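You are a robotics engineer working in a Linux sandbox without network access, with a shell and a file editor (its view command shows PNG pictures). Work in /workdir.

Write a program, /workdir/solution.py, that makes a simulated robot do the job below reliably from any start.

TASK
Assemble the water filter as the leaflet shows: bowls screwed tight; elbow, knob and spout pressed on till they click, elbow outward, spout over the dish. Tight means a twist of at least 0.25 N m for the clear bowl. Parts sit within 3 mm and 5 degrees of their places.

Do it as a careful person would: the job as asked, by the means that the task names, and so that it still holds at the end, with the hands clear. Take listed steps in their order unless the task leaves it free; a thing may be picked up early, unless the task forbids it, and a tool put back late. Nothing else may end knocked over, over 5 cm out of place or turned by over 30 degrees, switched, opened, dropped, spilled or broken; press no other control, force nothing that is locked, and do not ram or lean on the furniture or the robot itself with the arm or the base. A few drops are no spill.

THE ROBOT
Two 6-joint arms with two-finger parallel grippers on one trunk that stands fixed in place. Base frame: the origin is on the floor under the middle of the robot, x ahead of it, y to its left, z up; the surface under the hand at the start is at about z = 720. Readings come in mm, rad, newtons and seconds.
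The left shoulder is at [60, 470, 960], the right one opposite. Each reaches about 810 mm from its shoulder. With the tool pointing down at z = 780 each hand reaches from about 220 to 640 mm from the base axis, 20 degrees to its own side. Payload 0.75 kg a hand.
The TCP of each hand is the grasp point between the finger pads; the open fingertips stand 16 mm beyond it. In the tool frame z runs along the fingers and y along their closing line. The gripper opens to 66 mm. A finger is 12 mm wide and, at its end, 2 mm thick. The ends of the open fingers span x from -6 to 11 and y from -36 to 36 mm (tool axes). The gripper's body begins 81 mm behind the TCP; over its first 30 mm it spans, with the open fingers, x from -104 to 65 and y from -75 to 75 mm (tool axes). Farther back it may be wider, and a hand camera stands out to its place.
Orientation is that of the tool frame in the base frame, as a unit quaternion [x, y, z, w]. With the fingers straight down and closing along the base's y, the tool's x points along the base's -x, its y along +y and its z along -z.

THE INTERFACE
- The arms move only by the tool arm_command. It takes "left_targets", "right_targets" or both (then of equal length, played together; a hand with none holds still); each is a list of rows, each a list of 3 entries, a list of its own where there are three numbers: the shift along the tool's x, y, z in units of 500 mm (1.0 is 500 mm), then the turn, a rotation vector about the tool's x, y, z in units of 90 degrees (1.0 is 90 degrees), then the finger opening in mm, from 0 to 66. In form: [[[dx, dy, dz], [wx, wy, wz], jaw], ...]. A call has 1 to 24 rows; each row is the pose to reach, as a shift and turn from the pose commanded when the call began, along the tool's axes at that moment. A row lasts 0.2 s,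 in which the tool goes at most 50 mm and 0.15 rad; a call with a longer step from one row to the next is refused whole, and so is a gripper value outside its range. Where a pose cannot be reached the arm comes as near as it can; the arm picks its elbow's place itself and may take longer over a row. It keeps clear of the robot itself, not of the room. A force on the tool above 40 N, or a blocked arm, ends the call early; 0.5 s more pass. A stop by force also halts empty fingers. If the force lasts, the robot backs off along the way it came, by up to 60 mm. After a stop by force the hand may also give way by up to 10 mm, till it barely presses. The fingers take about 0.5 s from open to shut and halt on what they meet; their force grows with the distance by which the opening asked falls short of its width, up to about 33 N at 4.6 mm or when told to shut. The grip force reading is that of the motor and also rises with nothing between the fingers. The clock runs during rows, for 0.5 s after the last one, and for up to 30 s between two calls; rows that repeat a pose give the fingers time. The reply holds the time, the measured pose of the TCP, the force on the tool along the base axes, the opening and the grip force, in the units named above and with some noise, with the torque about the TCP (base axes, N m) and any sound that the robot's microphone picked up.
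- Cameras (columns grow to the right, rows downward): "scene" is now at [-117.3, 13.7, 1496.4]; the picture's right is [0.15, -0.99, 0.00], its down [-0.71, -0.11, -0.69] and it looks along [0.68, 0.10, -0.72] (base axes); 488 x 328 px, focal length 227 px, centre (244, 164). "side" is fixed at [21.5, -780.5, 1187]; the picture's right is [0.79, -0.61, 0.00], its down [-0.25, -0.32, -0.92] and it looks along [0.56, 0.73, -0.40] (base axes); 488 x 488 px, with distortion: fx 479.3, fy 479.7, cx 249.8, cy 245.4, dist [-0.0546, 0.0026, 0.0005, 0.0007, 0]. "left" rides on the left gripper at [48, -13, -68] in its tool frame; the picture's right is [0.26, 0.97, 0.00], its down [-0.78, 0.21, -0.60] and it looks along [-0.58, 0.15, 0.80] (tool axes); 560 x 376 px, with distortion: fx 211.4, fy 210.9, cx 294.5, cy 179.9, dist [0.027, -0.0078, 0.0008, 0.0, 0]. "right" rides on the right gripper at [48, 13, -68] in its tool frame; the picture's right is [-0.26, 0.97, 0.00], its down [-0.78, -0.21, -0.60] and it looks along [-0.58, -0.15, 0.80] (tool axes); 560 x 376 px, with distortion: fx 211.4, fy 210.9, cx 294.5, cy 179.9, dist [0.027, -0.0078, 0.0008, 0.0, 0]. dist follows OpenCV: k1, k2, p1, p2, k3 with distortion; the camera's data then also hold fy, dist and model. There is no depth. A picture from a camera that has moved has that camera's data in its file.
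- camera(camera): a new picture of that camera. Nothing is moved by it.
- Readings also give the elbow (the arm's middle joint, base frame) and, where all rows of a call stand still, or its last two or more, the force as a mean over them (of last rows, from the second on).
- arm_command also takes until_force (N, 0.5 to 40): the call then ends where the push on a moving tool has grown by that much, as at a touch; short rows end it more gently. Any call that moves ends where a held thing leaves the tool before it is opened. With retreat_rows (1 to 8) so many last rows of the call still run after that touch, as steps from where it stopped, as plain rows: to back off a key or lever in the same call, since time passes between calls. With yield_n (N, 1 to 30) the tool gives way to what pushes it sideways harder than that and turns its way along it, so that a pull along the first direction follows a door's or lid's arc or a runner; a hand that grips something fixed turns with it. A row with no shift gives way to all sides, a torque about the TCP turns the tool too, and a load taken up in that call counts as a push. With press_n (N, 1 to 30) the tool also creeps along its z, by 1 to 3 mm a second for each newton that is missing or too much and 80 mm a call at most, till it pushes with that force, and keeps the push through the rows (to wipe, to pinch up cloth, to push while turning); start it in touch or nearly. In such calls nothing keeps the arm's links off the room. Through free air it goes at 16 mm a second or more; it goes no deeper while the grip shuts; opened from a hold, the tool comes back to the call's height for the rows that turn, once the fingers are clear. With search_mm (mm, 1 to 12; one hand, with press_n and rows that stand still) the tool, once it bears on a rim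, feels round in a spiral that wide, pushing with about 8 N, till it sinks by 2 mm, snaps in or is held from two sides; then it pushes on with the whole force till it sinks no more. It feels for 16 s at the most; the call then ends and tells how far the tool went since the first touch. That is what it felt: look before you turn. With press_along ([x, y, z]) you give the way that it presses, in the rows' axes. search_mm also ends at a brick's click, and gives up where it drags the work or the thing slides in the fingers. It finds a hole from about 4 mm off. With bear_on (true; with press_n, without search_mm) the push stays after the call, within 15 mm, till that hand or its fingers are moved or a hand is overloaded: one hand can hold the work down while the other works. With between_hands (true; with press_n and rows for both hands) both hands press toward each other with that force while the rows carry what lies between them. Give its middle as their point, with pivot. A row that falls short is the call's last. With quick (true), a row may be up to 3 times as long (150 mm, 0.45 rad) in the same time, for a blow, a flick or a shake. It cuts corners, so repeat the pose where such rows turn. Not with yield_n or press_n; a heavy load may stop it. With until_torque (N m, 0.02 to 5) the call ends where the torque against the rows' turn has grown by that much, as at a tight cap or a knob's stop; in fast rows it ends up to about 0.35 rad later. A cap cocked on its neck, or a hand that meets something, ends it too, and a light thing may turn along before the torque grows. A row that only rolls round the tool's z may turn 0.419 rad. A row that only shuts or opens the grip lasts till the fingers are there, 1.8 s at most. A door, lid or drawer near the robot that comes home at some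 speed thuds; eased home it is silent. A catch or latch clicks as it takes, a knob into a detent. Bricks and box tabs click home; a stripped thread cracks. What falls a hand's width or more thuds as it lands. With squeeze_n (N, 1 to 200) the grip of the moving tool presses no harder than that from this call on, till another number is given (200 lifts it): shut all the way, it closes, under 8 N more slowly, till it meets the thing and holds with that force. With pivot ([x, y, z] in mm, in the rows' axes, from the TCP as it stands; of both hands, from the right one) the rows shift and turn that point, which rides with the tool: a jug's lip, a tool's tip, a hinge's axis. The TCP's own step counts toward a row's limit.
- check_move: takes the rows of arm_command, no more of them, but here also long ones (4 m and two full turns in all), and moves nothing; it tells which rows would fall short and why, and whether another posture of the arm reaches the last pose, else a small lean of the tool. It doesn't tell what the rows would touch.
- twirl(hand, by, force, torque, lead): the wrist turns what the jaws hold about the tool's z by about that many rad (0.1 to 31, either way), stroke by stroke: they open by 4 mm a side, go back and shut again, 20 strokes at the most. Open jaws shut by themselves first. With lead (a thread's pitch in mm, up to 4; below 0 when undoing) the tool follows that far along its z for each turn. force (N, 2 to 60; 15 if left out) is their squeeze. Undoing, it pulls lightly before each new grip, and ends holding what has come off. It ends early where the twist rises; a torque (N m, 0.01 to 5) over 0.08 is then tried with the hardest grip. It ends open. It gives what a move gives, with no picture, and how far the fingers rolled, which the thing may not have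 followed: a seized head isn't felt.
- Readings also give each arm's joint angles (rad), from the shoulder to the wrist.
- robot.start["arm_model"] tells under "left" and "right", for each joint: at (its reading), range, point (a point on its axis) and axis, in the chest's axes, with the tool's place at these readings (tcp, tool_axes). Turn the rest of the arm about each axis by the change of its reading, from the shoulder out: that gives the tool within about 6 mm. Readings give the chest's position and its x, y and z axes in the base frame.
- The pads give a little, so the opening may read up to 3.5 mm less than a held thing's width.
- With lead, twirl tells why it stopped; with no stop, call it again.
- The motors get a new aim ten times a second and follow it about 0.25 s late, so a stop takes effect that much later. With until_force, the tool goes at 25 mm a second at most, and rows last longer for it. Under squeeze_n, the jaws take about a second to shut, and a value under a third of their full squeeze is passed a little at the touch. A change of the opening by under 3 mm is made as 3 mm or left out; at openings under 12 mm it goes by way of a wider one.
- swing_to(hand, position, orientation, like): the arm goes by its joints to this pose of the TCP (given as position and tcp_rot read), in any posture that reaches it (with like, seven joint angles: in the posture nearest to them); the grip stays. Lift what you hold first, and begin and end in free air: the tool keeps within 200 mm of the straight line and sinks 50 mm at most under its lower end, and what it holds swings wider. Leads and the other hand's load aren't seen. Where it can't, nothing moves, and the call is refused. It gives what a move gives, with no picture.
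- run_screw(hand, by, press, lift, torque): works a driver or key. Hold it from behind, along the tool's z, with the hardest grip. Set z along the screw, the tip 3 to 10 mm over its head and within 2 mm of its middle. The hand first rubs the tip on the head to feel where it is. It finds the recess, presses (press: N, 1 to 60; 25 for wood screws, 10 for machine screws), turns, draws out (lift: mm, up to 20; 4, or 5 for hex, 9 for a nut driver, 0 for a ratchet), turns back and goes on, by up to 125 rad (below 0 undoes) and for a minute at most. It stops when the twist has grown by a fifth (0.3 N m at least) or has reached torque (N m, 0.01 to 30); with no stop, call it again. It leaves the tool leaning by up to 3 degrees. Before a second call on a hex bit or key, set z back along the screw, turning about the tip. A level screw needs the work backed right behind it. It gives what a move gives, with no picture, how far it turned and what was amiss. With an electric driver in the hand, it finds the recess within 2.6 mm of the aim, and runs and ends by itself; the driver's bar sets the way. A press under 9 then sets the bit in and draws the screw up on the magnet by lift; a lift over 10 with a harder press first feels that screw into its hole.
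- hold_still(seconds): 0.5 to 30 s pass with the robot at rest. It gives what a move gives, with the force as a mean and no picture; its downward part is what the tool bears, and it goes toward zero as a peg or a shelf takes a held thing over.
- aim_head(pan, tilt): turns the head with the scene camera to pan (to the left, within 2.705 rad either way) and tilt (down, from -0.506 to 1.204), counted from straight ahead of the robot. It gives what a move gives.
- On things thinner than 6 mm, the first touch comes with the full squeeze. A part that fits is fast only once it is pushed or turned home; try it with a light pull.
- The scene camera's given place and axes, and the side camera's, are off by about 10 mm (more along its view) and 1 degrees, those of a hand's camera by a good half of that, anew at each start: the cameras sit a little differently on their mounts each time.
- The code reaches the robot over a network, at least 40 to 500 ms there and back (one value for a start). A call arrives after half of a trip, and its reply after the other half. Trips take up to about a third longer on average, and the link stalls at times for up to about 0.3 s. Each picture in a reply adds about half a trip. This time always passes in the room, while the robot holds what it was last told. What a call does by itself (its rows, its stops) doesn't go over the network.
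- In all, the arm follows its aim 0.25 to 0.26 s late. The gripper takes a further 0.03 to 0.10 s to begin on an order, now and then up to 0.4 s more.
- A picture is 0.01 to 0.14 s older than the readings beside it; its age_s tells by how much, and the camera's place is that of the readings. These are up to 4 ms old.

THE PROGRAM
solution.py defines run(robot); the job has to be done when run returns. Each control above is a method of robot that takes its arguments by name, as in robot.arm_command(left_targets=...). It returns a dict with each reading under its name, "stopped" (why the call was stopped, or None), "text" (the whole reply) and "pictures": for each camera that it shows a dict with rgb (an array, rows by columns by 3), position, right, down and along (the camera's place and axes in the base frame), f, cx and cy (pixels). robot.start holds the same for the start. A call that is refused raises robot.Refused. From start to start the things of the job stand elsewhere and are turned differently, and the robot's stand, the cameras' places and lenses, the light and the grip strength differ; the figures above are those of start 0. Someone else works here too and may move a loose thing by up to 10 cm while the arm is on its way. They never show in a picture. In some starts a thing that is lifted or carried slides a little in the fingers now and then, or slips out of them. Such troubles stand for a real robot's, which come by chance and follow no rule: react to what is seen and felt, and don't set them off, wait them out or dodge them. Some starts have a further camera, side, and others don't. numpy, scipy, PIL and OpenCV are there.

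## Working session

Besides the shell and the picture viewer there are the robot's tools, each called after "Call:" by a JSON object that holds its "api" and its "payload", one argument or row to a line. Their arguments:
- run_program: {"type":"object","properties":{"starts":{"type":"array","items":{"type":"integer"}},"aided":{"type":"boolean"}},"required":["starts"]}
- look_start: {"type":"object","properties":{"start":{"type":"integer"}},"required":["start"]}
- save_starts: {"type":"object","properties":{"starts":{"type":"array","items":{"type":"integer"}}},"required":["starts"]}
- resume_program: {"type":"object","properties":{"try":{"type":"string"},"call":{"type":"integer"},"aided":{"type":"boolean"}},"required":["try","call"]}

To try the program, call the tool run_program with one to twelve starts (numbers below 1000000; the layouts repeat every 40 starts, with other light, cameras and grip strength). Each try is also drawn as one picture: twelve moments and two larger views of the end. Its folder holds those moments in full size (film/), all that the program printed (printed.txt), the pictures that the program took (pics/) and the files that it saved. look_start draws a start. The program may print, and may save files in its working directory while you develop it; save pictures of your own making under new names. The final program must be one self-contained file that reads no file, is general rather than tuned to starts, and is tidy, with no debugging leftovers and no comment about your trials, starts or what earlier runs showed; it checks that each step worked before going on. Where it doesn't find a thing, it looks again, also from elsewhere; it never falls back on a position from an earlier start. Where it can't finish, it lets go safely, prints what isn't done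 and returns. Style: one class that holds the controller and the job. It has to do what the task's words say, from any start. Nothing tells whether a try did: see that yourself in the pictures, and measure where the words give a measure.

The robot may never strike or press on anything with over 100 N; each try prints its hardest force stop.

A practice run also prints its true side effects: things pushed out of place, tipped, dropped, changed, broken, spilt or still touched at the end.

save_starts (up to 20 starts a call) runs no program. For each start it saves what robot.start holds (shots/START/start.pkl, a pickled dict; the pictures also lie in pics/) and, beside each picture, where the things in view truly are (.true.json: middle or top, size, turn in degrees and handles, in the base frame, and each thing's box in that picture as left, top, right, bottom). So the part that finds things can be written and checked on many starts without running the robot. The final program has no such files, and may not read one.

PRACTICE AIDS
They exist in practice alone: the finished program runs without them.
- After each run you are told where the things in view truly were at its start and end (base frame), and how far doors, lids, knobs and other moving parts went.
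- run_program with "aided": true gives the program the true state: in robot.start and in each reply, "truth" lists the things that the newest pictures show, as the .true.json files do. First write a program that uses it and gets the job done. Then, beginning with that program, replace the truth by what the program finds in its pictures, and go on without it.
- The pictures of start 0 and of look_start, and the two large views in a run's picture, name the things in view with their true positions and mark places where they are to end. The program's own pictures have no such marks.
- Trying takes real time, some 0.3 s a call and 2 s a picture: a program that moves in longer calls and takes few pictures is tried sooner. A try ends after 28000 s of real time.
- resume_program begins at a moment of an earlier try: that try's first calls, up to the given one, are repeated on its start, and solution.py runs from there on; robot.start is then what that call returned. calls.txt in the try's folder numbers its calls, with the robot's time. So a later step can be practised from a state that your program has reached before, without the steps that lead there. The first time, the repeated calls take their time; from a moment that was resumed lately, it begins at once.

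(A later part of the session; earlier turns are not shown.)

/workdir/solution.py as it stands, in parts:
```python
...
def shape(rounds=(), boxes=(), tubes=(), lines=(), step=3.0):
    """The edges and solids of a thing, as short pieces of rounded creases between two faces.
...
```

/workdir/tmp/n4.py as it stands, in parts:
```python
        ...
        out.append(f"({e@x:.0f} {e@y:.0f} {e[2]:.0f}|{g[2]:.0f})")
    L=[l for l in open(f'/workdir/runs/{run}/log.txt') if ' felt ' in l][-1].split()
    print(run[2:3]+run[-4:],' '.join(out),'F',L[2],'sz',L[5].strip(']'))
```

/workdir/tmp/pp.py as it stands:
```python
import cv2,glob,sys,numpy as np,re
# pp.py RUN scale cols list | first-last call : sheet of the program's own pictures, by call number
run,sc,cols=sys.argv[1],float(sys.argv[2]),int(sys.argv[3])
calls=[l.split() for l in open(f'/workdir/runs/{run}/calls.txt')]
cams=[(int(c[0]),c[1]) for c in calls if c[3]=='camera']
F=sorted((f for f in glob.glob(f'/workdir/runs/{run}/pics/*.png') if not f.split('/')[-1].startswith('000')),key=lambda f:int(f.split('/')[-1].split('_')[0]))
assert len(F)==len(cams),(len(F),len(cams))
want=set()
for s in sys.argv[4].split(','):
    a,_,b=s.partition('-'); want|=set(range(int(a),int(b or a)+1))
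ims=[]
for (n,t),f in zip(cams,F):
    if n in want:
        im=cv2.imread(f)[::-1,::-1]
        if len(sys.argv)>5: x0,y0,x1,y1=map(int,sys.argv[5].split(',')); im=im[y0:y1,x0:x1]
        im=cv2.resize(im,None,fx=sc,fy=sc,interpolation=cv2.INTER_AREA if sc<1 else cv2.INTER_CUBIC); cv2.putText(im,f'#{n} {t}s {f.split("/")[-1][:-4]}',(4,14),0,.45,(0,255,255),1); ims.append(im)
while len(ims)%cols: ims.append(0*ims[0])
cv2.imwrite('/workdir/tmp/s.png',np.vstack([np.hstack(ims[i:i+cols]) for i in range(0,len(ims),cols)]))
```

View /workdir/tmp/s.png

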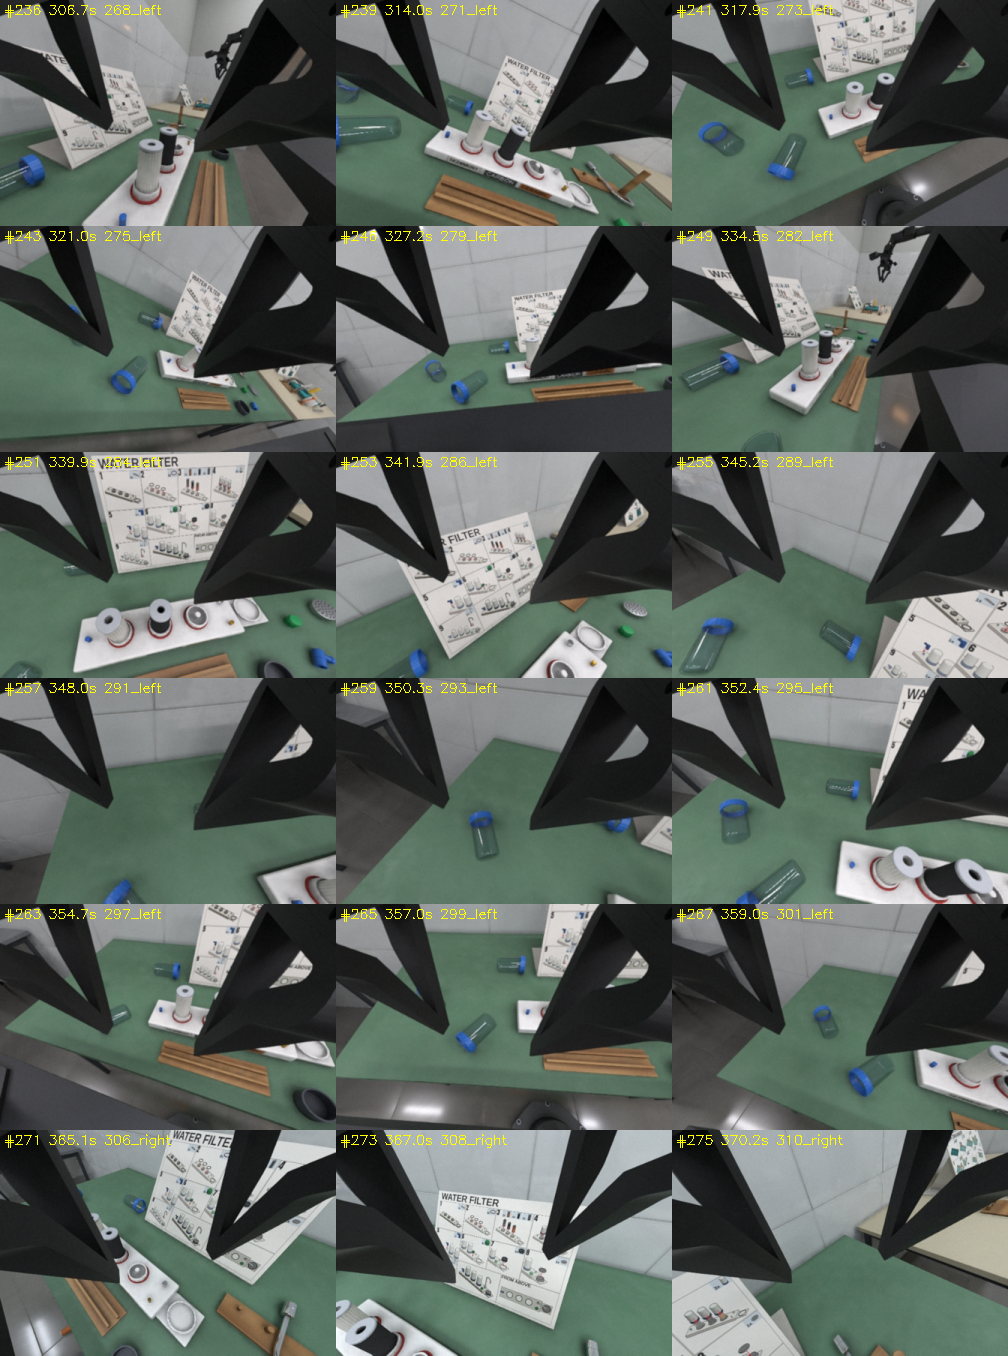

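```bash
cd /workdir && awk '$1>=205 && $1<240' runs/059_start317/calls.txt | tr '\n' ';' | cut -c1-2500; python3 tmp/pp.py 059_start317 0.7 3 212-235
```

```text
205 268.4 s arm_command;206 269.9 s arm_command;207 271.4 s arm_command;208 271.5 s camera;209 274.6 s arm_command;210 274.6 s camera;211 275.5 s arm_command;212 276.6 s arm_command;213 277.4 s arm_command;214 279.0 s arm_command;215 280.8 s arm_command;216 281.7 s arm_command;217 283.5 s arm_command;218 284.3 s swing_to;219 284.3 s camera;220 287.3 s arm_command;221 287.3 s camera;222 288.9 s arm_command;223 289.0 s camera;224 290.6 s arm_command;225 291.4 s arm_command;226 292.2 s arm_command;227 293.0 s arm_command;228 294.5 s arm_command;229 296.3 s arm_command;230 297.2 s arm_command;231 298.8 s arm_command;232 299.6 s swing_to;233 302.8 s arm_command;234 302.9 s camera;235 306.7 s arm_command;236 306.7 s camera;237 312.1 s arm_command;238 313.9 s arm_command;239 314.0 s camera;
```

View /workdir/tmp/s.png

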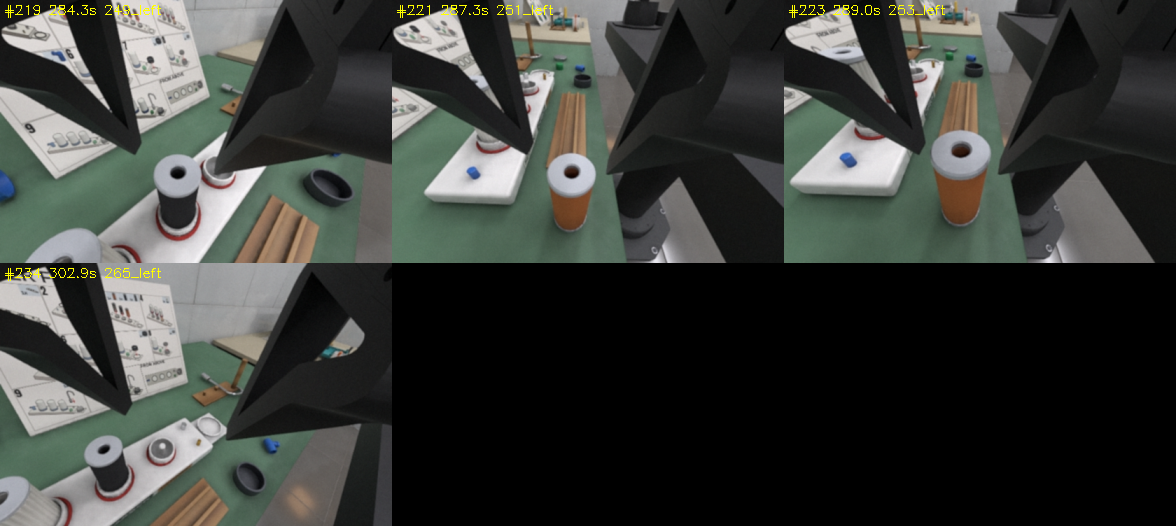

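```bash
cd /workdir && cat > tmp/watch_stub.py <<'EOF'
import numpy as np
def run(robot):
    s=robot.start
    print(s['text'][:900])
    for i in range(6):
        for cam in ('left','scene'):
            r=robot.camera(camera=cam)
        for t in r.get('truth',[]):
            if 'ceramic' in str(t.get('name')): print(i,r.get('clock'),{k:t[k] for k in t if k in ('middle','size','turn')})
        robot.hold_still(seconds=0.5)
EOF
cp tmp/watch_stub.py solution.py
```

```text
(no output)
```

Call:
{"api": "resume_program", "payload": {
  "try": "059_start317",
  "call": 229,
  "aided": true
}}

```text
start 317: the program ran to its end; ended at 304 s after 18 calls; force stops 0; side effects: wf ceramic on the floor; picture: runs/060_start317/film.png
truly, at the start (base frame, mm): red seal ring middle [314.0, 177.0, 734.0], turned -90.0 degrees; sediment candle middle [344.0, 544.0, 767.0], turned -142.0 degrees; red seal ring middle [315.0, 85.0, 734.0], turned -86.0 degrees; carbon candle middle [534.0, 115.0, 767.0], turned 151.0 degrees; red seal ring middle [312.0, 5.0, 734.0], turned -87.0 degrees; ceramic candle middle [303.0, 280.0, 767.0], turned -58.0 degrees; drip dish middle [290.0, -105.0, 732.0], turned 10.0 degrees; drip grid middle [385.0, -336.0, 727.0], turned 20.0 degrees; clear bowl middle [469.0, 536.0, 748.0], turned -142.0 degrees; clear bowl middle [362.0, 381.0, 748.0], turned -37.0 degrees; clear bowl middle [642.0, 296.0, 748.0], turned 89.0 degrees; blue inlet elbow middle [295.0, -228.0, 729.0], turned 51.0 degrees; green knob middle [376.0, -228.0, 730.0], turned -94.0 degrees; chrome spout middle [542.0, -336.0, 730.0], turned -91.0 degrees; filter base middle [425.0, 52.0, 746.0], turned -90.0 degrees; leaflet middle [712.0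, -13.0, 853.0], turned -90.0 degrees
truly, at the end (base frame, mm): red seal ring middle [425.0, 185.0, 750.0], turned -138.0 degrees; sediment candle middle [425.0, 185.0, 795.0], turned 157.0 degrees; red seal ring middle [426.0, 11.0, 750.0], turned -150.0 degrees; carbon candle middle [425.0, 98.0, 795.0], turned 122.0 degrees; red seal ring middle [424.0, 98.0, 750.0], turned -40.0 degrees; ceramic candle middle [14.0, 412.0, 19.0], turned -101.0 degrees; drip dish middle [290.0, -105.0, 732.0], turned 10.0 degrees; drip grid middle [385.0, -336.0, 727.0], turned 20.0 degrees; clear bowl middle [469.0, 536.0, 748.0], turned -142.0 degrees; clear bowl middle [362.0, 381.0, 748.0], turned -37.0 degrees; clear bowl middle [642.0, 296.0, 748.0], turned 89.0 degrees; blue inlet elbow middle [295.0, -228.0, 729.0], turned 51.0 degrees; green knob middle [376.0, -228.0, 730.0], turned -94.0 degrees; chrome spout middle [542.0, -336.0, 730.0], turned -91.0 degrees; filter base middle [425.0, 51.0, 746.0], turned -90.0 degrees
clock: 296.3
left_position: [304.5, 280.2, 847.4]
left_tcp_rot: [0.755, 0.647, -0.083, 0.065]
left_wrist_force: [0.5, 0.1, -2.7]
left_moment: [-0.04, 0.02, -0.03]
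left_width: 0.0
left_grasp_force: 25.7
left_joint angles: [0.532, 0.073, 0.0, 2.283, 0.297, 0.738, -1.407]
left_elbow: [130.2, 429.1, 1255.0]
right_position: [356.2, -514.7, 1027.6]
right_tcp_rot: [0.075, 0.996, -0.003, 0.044]
right_wrist_force: [-0.1, -1.7, -0.1]
right_moment: [-0.01, -0.03, 0.04]
right_width: 66.1
right_grasp_force: 0.1
right_joint angles: [-0.152, -0.246, 0.0, 1.948, 0.002, 1.353, -0.002]
right_elbow: [45.0, -468.1, 1264.9]
left joints allow a turn about the tool's z of: [1.571, -4.363]
chest position: [-0.1, -0.0, 959.8]
chest axes: [[1.0, 0.0, 0.0], [0.0, 1.0, 0.0], [0.0, 0.0, 1.0]]
head pan, tilt: [0.068, 0.986]
stopped in row 5 (left hand): the held thing left the tool; the commanded pose is now the meas
0 None {'size': [41.0, 41.0, 95.0]}
1 None {'size': [41.0, 41.0, 95.0]}
2 None {'size': [41.0, 41.0, 95.0]}
3 None {'size': [41.0, 41.0, 95.0]}
4 None {'size': [41.0, 41.0, 95.0]}
5 None {'size': [41.0, 41.0, 95.0]}
```

```bash
cd /workdir && cp tmp/final_059.py solution.py; cat runs/060_start317/printed.txt | tail -9 | cut -c1-400; ls runs/060_start317/pics | head -40; python3 - <<'EOF'
import cv2,glob,numpy as np
F=sorted(glob.glob('/workdir/runs/060_start317/pics/*scene.png'))
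print(F)
ims=[cv2.resize(cv2.imread(f)[90:260,60:300],None,fx=1.7,fy=1.7,interpolation=cv2.INTER_CUBIC) for f in F[-6:]]
L=sorted(glob.glob('/workdir/runs/060_start317/pics/*left.png'))
im2=[cv2.resize(cv2.imread(f)[::-1,::-1],(ims[0].shape[1],ims[0].shape[0])) for f in L[-6:]]
cv2.imwrite('/workdir/tmp/s.png',np.vstack([np.hstack(ims[:3]),np.hstack(im2[:3]),np.hstack(ims[3:]),np.hstack(im2[3:])]))
EOF
```

```text
chest axes: [[1.0, 0.0, 0.0], [0.0, 1.0, 0.0], [0.0, 0.0, 1.0]]
head pan, tilt: [0.068, 0.986]
stopped in row 5 (left hand): the held thing left the tool; the commanded pose is now the meas
0 None {'size': [41.0, 41.0, 95.0]}
1 None {'size': [41.0, 41.0, 95.0]}
2 None {'size': [41.0, 41.0, 95.0]}
3 None {'size': [41.0, 41.0, 95.0]}
4 None {'size': [41.0, 41.0, 95.0]}
5 None {'size': [41.0, 41.0, 95.0]}
263_left.json
263_left.png
264_scene.json
264_scene.png
266_left.json
266_left.png
267_scene.json
267_scene.png
269_left.json
269_left.png
270_scene.json
270_scene.png
272_left.json
272_left.png
273_scene.json
273_scene.png
275_left.json
275_left.png
276_scene.json
276_scene.png
278_left.json
278_left.png
279_scene.json
279_scene.png
['/workdir/runs/060_start317/pics/264_scene.png', '/workdir/runs/060_start317/pics/267_scene.png', '/workdir/runs/060_start317/pics/270_scene.png', '/workdir/runs/060_start317/pics/273_scene.png', '/workdir/runs/060_start317/pics/276_scene.png', '/workdir/runs/060_start317/pics/279_scene.png']
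```

View /workdir/tmp/s.png

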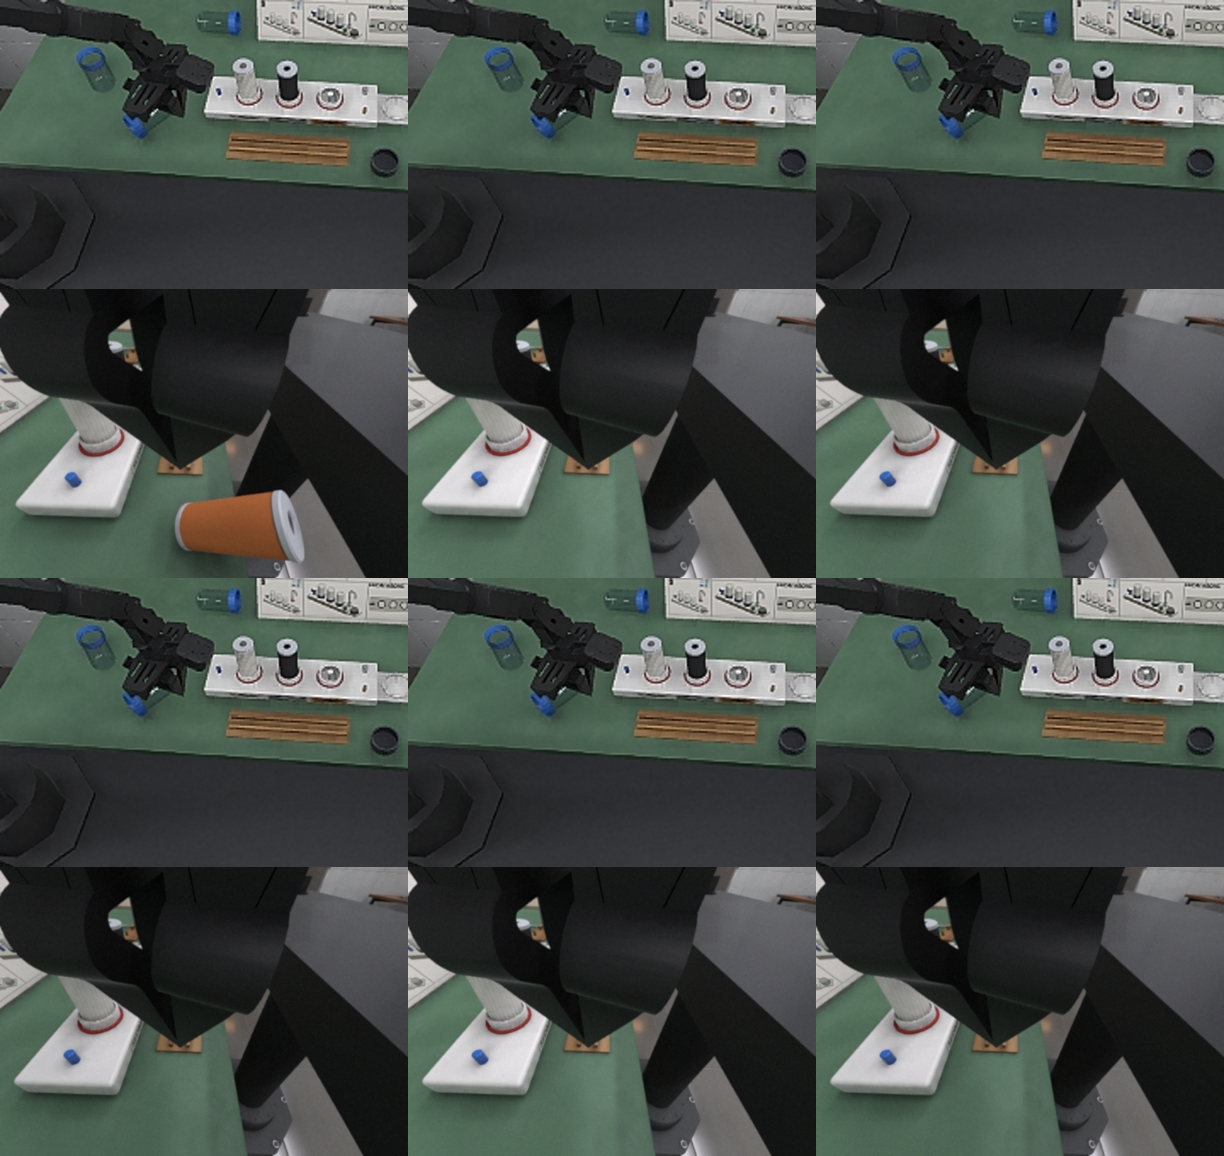

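```bash
cd /workdir && ls runs | sed 's/_start.*//' | uniq -c | tr '\n' ' '; echo; for f in runs/*/log.txt; do awk -v f=$f '/ move /{m=$0; n=0} / held /{n++} /slipped/{print f, "|", m, "| held", n, "|", $1}' $f; done | sed 's/runs\///; s/\/log.txt//' | cut -c1-120
```

```text
      1 004       1 005       3 006       1 007       3 008       4 009       1 010       2 011       1 012       1 013       1 014       1 015       1 016       1 017       1 018       1 019       1 020       1 021       1 022       6 023      12 024       4 025       4 026       1 027       1 028       6 029      10 054      10 056      10 057      10 058      10 059       1 060 
056_start285 | #917 move spout right 3.58 42.27 48.00 20 True | held 1 | #930
056_start285 | #1030 move spout right 5.06 37.91 54.00 20 True | held 0 | #1039
056_start285 | #1056 move spout right 5.78 6.86 7.50 20 False | held 0 | #1064
058_start290 | #1107 move spout right 5.76 8.47 7.50 20 False | held 1 | #1117
```

```bash
cd /workdir && tail -1 runs/059_start315/calls.txt; python3 tmp/pp.py 059_start315 0.5 4 745-977; python3 -c "
import cv2;print(cv2.imread('/workdir/tmp/s.png').shape)"
```

```text
977 1644.9 s arm_command
(3384, 1120, 3)
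```

```bash
cd /workdir && python3 - <<'EOF'
import cv2
im=cv2.imread('/workdir/tmp/s.png')
cv2.imwrite('/workdir/tmp/s1.png',im[:188*6]); cv2.imwrite('/workdir/tmp/s2.png',im[188*12:])
EOF
```

```text
(no output)
```

View /workdir/tmp/s1.png

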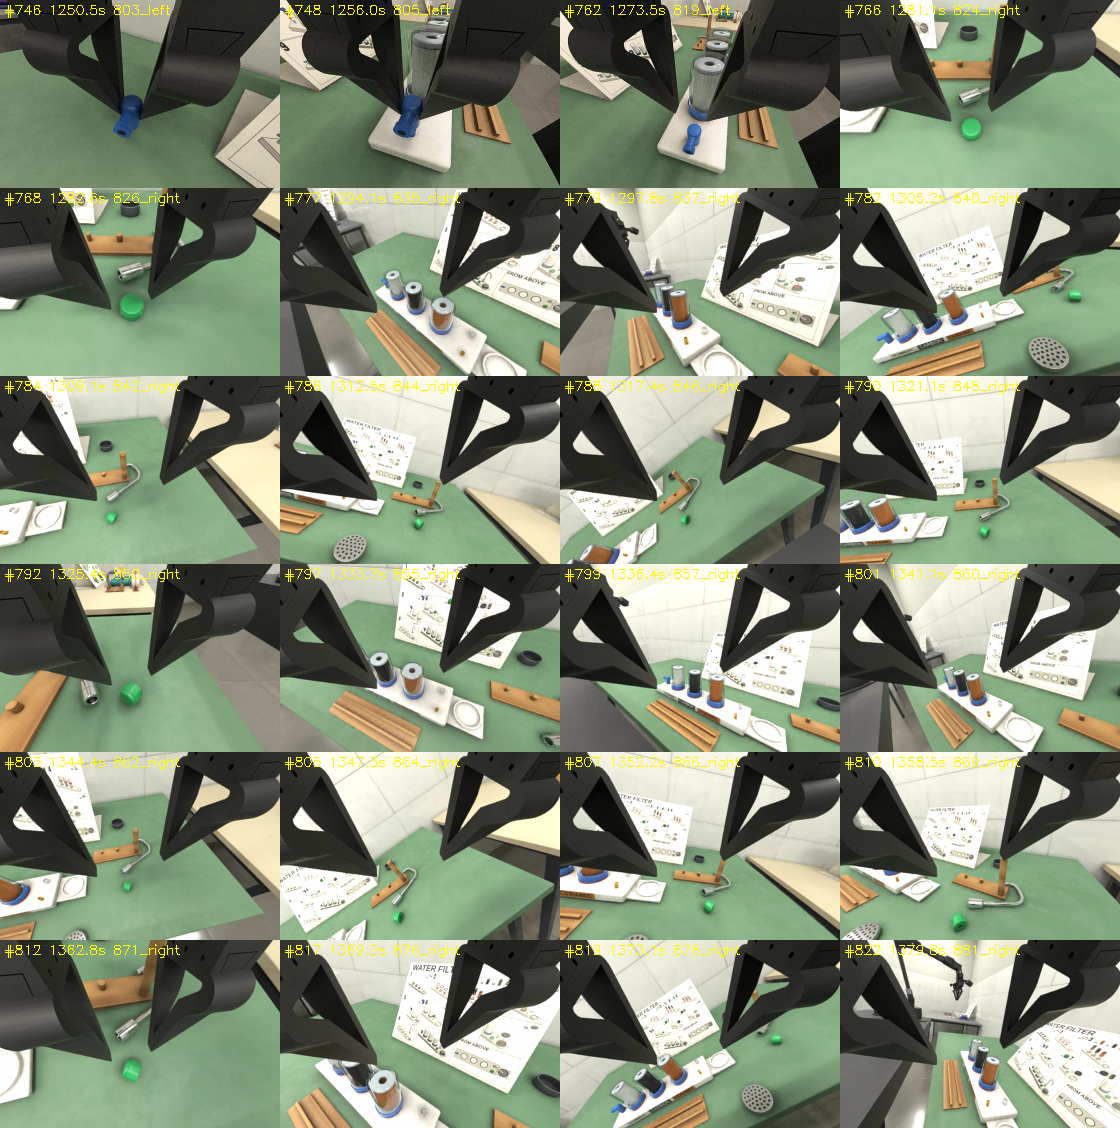

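```bash
cd /workdir && cat > tmp/watch_stub.py <<'EOF'
import numpy as np
from scipy.spatial.transform import Rotation
JAW=lambda w: w-5.5
def run(robot):
    s=robot.start
    w=s['left_width']; print(w,s['left_grasp_force'])
    up=Rotation.from_quat(s['left_tcp_rot']).as_matrix()[2]
    rows=[[(up*h/500).tolist(),[0,0,0],float(JAW(w))] for h in (5,15,29,38,43)]
    r=robot.arm_command(left_targets=rows)
    print(r['stopped'],r['left_width'],r['left_grasp_force'],r['left_position'])
    for i in range(3):
        r=robot.camera(camera='left')
        robot.hold_still(seconds=0.5)
EOF
cp tmp/watch_stub.py solution.py
```

```text
(no output)
```

Call:
{"api": "resume_program", "payload": {
  "try": "059_start317",
  "call": 228,
  "aided": true
}}

```text
start 317: the program ran to its end; ended at 300 s after 7 calls; force stops 0; side effects: none; picture: runs/061_start317/film.png
truly, at the start (base frame, mm): red seal ring middle [314.0, 177.0, 734.0], turned -90.0 degrees; sediment candle middle [344.0, 544.0, 767.0], turned -142.0 degrees; red seal ring middle [315.0, 85.0, 734.0], turned -86.0 degrees; carbon candle middle [534.0, 115.0, 767.0], turned 151.0 degrees; red seal ring middle [312.0, 5.0, 734.0], turned -87.0 degrees; ceramic candle middle [303.0, 280.0, 767.0], turned -58.0 degrees; drip dish middle [290.0, -105.0, 732.0], turned 10.0 degrees; drip grid middle [385.0, -336.0, 727.0], turned 20.0 degrees; clear bowl middle [469.0, 536.0, 748.0], turned -142.0 degrees; clear bowl middle [362.0, 381.0, 748.0], turned -37.0 degrees; clear bowl middle [642.0, 296.0, 748.0], turned 89.0 degrees; blue inlet elbow middle [295.0, -228.0, 729.0], turned 51.0 degrees; green knob middle [376.0, -228.0, 730.0], turned -94.0 degrees; chrome spout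 middle [542.0, -336.0, 730.0], turned -91.0 degrees; filter base middle [425.0, 52.0, 746.0], turned -90.0 degrees; leaflet middle [712.0, -13.0, 853.0], turned -90.0 degrees
truly, at the end (base frame, mm): red seal ring middle [425.0, 185.0, 750.0], turned -138.0 degrees; sediment candle middle [425.0, 185.0, 795.0], turned 157.0 degrees; red seal ring middle [426.0, 11.0, 750.0], turned -150.0 degrees; carbon candle middle [425.0, 98.0, 795.0], turned 122.0 degrees; red seal ring middle [424.0, 98.0, 750.0], turned -40.0 degrees; ceramic candle middle [302.0, 284.0, 767.0], turned -57.0 degrees; drip dish middle [290.0, -105.0, 732.0], turned 10.0 degrees; drip grid middle [385.0, -336.0, 727.0], turned 20.0 degrees; clear bowl middle [469.0, 536.0, 748.0], turned -142.0 degrees; clear bowl middle [362.0, 381.0, 748.0], turned -37.0 degrees; clear bowl middle [642.0, 296.0, 748.0], turned 89.0 degrees; blue inlet elbow middle [295.0, -228.0, 729.0], turned 51.0 degrees; green knob middle [376.0, -228.0, 730.0], turned -94.0 degrees; chrome spout middle [542.0, -336.0, 730.0], turned -91.0 degrees; filter base middle [425.0, 51.0, 746.0], turned -90.0 degrees
38.9 33.0
stopped in row 5 (left hand): the held thing left the tool; the commanded pose is now the measured one 33.9 0.0 [299.2, 284.0, 842.7]
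```

```bash
cd /workdir; awk '$1>=766 && $1<779' runs/059_start315/calls.txt | tr '\n' ';'; sed -i 's/left/right/g' tmp/watch_stub.py; cp tmp/watch_stub.py solution.py
```

```text
766 1281.1 s camera;767 1282.5 s arm_command;768 1282.6 s camera;769 1284.2 s arm_command;770 1285.0 s arm_command;771 1286.1 s arm_command;772 1287.8 s arm_command;773 1288.8 s arm_command;774 1290.4 s arm_command;775 1291.2 s swing_to;776 1294.0 s arm_command;777 1294.1 s camera;778 1297.7 s arm_command;
```

Call:
{"api": "resume_program", "payload": {
  "try": "059_start315",
  "call": 771,
  "aided": true
}}

```text
start 315: the program ran to its end; ended at 1291 s after 7 calls; force stops 0; side effects: wf knob is still touched; picture: runs/062_start315/film.png
truly, at the start (base frame, mm): red seal ring middle [314.0, 77.0, 734.0], turned -85.0 degrees; sediment candle middle [318.0, 313.0, 767.0], turned 65.0 degrees; red seal ring middle [314.0, -10.0, 734.0], turned -90.0 degrees; carbon candle middle [414.0, 282.0, 767.0], turned 8.0 degrees; red seal ring middle [314.0, -97.0, 734.0], turned -90.0 degrees; ceramic candle middle [551.0, 14.0, 767.0], turned 88.0 degrees; drip dish middle [690.0, -398.0, 732.0], turned 74.0 degrees; drip grid middle [272.0, -250.0, 727.0], turned -90.0 degrees; clear bowl middle [332.0, 456.0, 748.0], turned -64.0 degrees; clear bowl middle [567.0, 418.0, 748.0], turned 20.0 degrees; clear bowl middle [602.0, 242.0, 748.0], turned -92.0 degrees; blue inlet elbow middle [523.0, -195.0, 729.0], turned 147.0 degrees; green knob middle [383.0, -405.0, 730.0], turned -58.0 degrees; chrome spout middle [500.0, -439.0, 732.0], turned 27.0 degrees; filter base middle [425.0, -48.0, 746.0], turned -90.0 degrees; leaflet middle [717.0, -107.0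, 853.0], turned -93.0 degrees
truly, at the end (base frame, mm): red seal ring middle [421.0, 90.0, 750.0], turned -128.0 degrees; sediment candle middle [422.0, 90.0, 795.0], turned 50.0 degrees; red seal ring middle [421.0, -83.0, 750.0], turned -47.0 degrees; carbon candle middle [422.0, 4.0, 795.0], turned -32.0 degrees; red seal ring middle [421.0, 4.0, 750.0], turned 84.0 degrees; ceramic candle middle [420.0, -84.0, 795.0], turned 137.0 degrees; drip dish middle [690.0, -398.0, 732.0], turned 74.0 degrees; drip grid middle [272.0, -250.0, 727.0], turned -90.0 degrees; clear bowl middle [422.0, 91.0, 801.0], turned 86.0 degrees; clear bowl middle [420.0, -83.0, 801.0], turned 160.0 degrees; clear bowl middle [421.0, 4.0, 801.0], turned 161.0 degrees; blue inlet elbow middle [422.0, 164.0, 765.0], turned -90.0 degrees; green knob middle [378.0, -407.0, 767.0], turned -55.0 degrees; chrome spout middle [500.0, -439.0, 732.0], turned 27.0 degrees; filter base middle [421.0, -43.0, 746.0], turned -90.0 degrees; leaflet middle [717.0, -107.0, 853.0], turned -93.0 degrees
25.6 33.2
None 25.5 33.0 [379.5, -408.9, 783.2]
```

```bash
cd /workdir && cp tmp/final_059.py solution.py; cat dev/harness.py; cat tmp/drop_stub.py; cat tmp/ed.py
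```

```text
import pickle,time,os,sys,copy,traceback
from show import *
import job
class Counted:
    def __init__(s,robot,n=0): s.r=robot; s.n=n; s.start=robot.start; s.Refused=robot.Refused; s.truth=robot.start.get('truth'); s.log=[]; s.pic=None; s.wait=0
    def __getattr__(s,name):
        f=getattr(s.r,name)
        def call(**kw):
            t=time.time(); r=f(**kw); s.n+=1; s.wait+=time.time()-t
            if r.get('truth'): s.truth=r['truth']
            if name=='camera': s.pic=r['pictures'][kw['camera']]
            else:
                o={k:(len(v) if k.endswith('targets') else np.round(v,2).tolist() if isinstance(v,(list,float)) else v) for k,v in kw.items()}
                with open('calls_dev.txt','a') as g: g.write(f"#{s.n} {name} {o} :: {r['text']}\n".replace('\n',' | ')+'\n')
            return r
        return call
def fmt(w):
    if isinstance(w,(float,np.floating)): return f'{w:.2f}'
    if isinstance(w,np.ndarray): return '['+' '.join(f'{x:.1f}' if abs(x)>=3 else f'{x:.2f}' for x in w.ravel())+']'
    return str(w)
class Dev(job.FilterAssembly):
    def __init__(s,robot,resume=None):
        s.t0=time.time()
        if not resume: super().__init__(Counted(robot))
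        else:
            s.robot=Counted(robot)
            st=pickle.load(open(f'/workdir/runs/{resume[0]}/state{resume[1]}.pkl','rb')); s.__dict__.update(st); s.robot.n=resume[1]
    def note(s,*words,view=None,fits=(),loud=False,extra={}):
        if view is not None and hasattr(view,'arm'):
            with open('notes.pkl','ab') as f: pickle.dump(dict(**extra,n=s.robot.n,words=words,arm=view.arm.name,mount=view.arm.mount,pose=view.pose,tool=view.tool,width=view.width,table=s.tables[view.arm.name],fit=fits[0].pose if fits else None,base=s.base,things=[(t.name,t.pose) for t in s.things],truth=view.truth,png=cv2.imencode('.png',view.raw['rgb'])[1],cam={k:v for k,v in view.raw.items() if k!='rgb'}),f)
        line=f'#{s.robot.n} '+' '.join(fmt(w) for w in words)
        with open('log.txt','a') as f: f.write(line+'\n')
        if loud: print(line)
        if view is not None:
            os.makedirs('ov',exist_ok=True); im=draw(view,fits,2)
            cv2.imwrite(f"ov/{s.robot.n:04d}_{words[0].split()[0]}.jpg",(im[::-1,::-1] if hasattr(view,'arm') else im)[...,::-1],[1,92])
    def follow(s,arm,path,*a,**k):
        q0,aim0,tr0=s.joints(arm),arm.aim.copy(),arm.trend.copy(); r=super().follow(arm,path,*a,**k)
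        with open('servo.pkl','ab') as f: pickle.dump(dict(n=s.robot.n,arm=arm.name,q0=q0,goal=path[-1],q1=s.joints(arm),aim0=aim0,aim1=arm.aim,tr0=tr0,tr1=arm.trend,k=k,stop=r,adrift=arm.adrift,F=s.reading(arm,'wrist_force')),f)
        return r
    def persist(s,attempt,*a):
        super().persist(attempt,*a)
        if attempt.__name__=='fit_part': s.note('truth',rel(s,[a[0]]))
        if attempt.__name__!='clear_early': s.checkpoint(attempt.__name__+' '+(a[0] if a else ''))
    def look(s,c):
        v=super().look(c); v.raw=s.robot.pic; v.truth=s.robot.truth; return v
    def say(s,*w,**k): s.note(*w,loud=True,**k)
    def checkpoint(s,tag=''):
        pickle.dump({k:v for k,v in s.__dict__.items() if k not in('robot','t0','reply') and not callable(v)}|dict(reply={k:v for k,v in s.reply.items() if k!='pictures'}),open(f'state{s.robot.n}.pkl','wb')); s.note('checkpoint',tag)
    def keep(s,view,tag=''):
        "save a view for offline work"
        d=NS(picture=view.raw,table=s.tables[view.arm.name if hasattr(view,'arm') else 'scene'],pose=view.pose,tag=tag,n=s.robot.n,truth=view.truth,base=s.base,
             **(dict(arm=view.arm.name,mount=view.arm.mount,q=view.q,width=view.width) if hasattr(view,'arm') else {}))
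        with open('views.pkl','ab') as f: pickle.dump(d,f)
    def true(s,name):
        return [t for t in s.robot.start['truth'] if name in t['name']]
    def done(s): print(f'calls {s.robot.n} real {time.time()-s.t0:.0f}s cpu {time.process_time():.0f}s sim {s.reply["clock"]} mem {__import__("resource").getrusage(0).ru_maxrss//1000}')
def load_views(run):
    out=[]
    with open(f'/workdir/runs/{run}/views.pkl','rb') as f:
        while True:
            try: d=pickle.load(f)
            except EOFError: return out
            V=make_view(d.picture,d.table); V.__dict__.update({k:v for k,v in d.__dict__.items() if k!='picture'}); V.raw=d.picture['rgb']
            if hasattr(d,'mount'): mask_fingers(V,d.mount,d.width)
            out.append(V)
NAMEMAP={'red seal ring':'ring','sediment candle':'sediment','carbon candle':'carbon','ceramic candle':'ceramic','drip dish':'dish','drip grid':'grid','clear bowl':'bowl','blue inlet elbow':'elbow','green knob':'knob','chrome spout':'spout'}
def resume(robot,run,n):
    J=Dev(robot,(run,n)); J.reply=robot.start
    for t in J.things:
        t.kind=KINDS[t.name]
        for k,v in dict(fast=False,pressed=False,in_doubt=False,tried=[]).items(): t.__dict__.setdefault(k,v)
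        if t.seat is not None: t.seat=min((s for n,s in STEPS if n==t.name),key=lambda s:norm((s-t.seat).ravel()))
    return J
def state(J,a,tag=''):
    r=J.reply; J.say(tag,'tcp',J.tool(a)[:3,3]-J.base[:3,3],*(['load',untwist(inv(J.base@a.load.thing.seat)@J.tool(a)@a.load.pose)*[1,1,1,57,57,57]] if a.load else []),'F',J.reading(a,'wrist_force'),'M',J.reading(a,'moment'),'w',J.reading(a,'width'),J.reading(a,'grasp_force'),
        ' | '.join(l for l in r['text'].split('\n') if not l.startswith(('left','right','chest','head','clock','stops so'))))
def rel(J,names):
    "truth of the things in the newest picture, relative to the base's origin"
    b=[t for t in J.robot.truth if 'base' in t['name']]
    if not b: return 'no base'
    b=b[0]; B=shift([*b['centre'][:2],720])@spin(2,np.radians(b['yaw']+90))
    return f"base {b['centre'][:2]} {b['yaw']} "+' '.join(f"{t['name'].split()[-1]}{carry(inv(B),np.array(t['centre'])).round().astype(int).tolist()} y{t['yaw']:.0f} t{t['tilt']}" for t in J.robot.truth if any(n in t['name'] for n in names) and norm(carry(inv(B),np.array(t['centre']))[:1])<45 and abs(carry(inv(B),np.array(t['centre']))[1])<230)
def guarded(f):
    def run(robot):
        try: f(robot)
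        except Exception as e:
            tb=traceback.extract_tb(e.__traceback__); print('EXC',repr(e)[:200],' < '.join(f'{t.name}:{t.lineno}' for t in tb[::-1][:6]))
    return run

def whole(J,first=0,last=99):
    try:
        if not J.things:
            J.persist(J.prepare); J.checkpoint('surveyed')
            for t in J.things:
                if t.name in MOVABLE: J.persist(J.clear_early,t)
            J.checkpoint('cleared')
        for k,(name,seat) in list(enumerate(STEPS))[first:last]:
            J.persist(J.fit_part,name,seat); J.note('truth',rel(J,[name])); J.checkpoint(f'step {k+1}')
    except Trouble as e: print('GAVE UP',e)
    finally: J.done()
    J.withdraw()
import sys; sys.path.insert(0,'/workdir/dev')
from harness import *
DROPS={5:'ring knob',6:'ring dish sediment',7:'grid carbon elbow',8:'knob dish ring',9:'grid ceramic elbow spout'}
class Dropper(Dev):
    def hover(s,move):
        if move.thing.name in s.drops:
            s.drops.remove(move.thing.name); arm=move.arm
            way=unit((arm.root-s.tool(arm)[:3,3])*[1,1,0])*(60 if move.thing.name=='ring' else 10)
            s.glide(arm,shift(way+15*Z)@s.tool(arm)); s.set_jaw(arm,opening_for(move.width),2); s.set_jaw(arm,0)
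            raise Trouble('forced drop of '+move.thing.name)
        return super().hover(move)
@guarded
def run(robot):
    n=int(os.getcwd().split('start')[-1]); J=Dropper(robot); J.drops=DROPS[n%5+5].split() if n>=1000 else []
    whole(J)
def sub(f,a,b,n=1):
    p='/workdir/dev/src/'+f+('' if f.endswith('.py') else '.py'); s=open(p).read(); assert s.count(a)>=1,(f,a); assert n!=1 or s.count(a)==1,('many',f,a); open(p,'w').write(s.replace(a,b))
```

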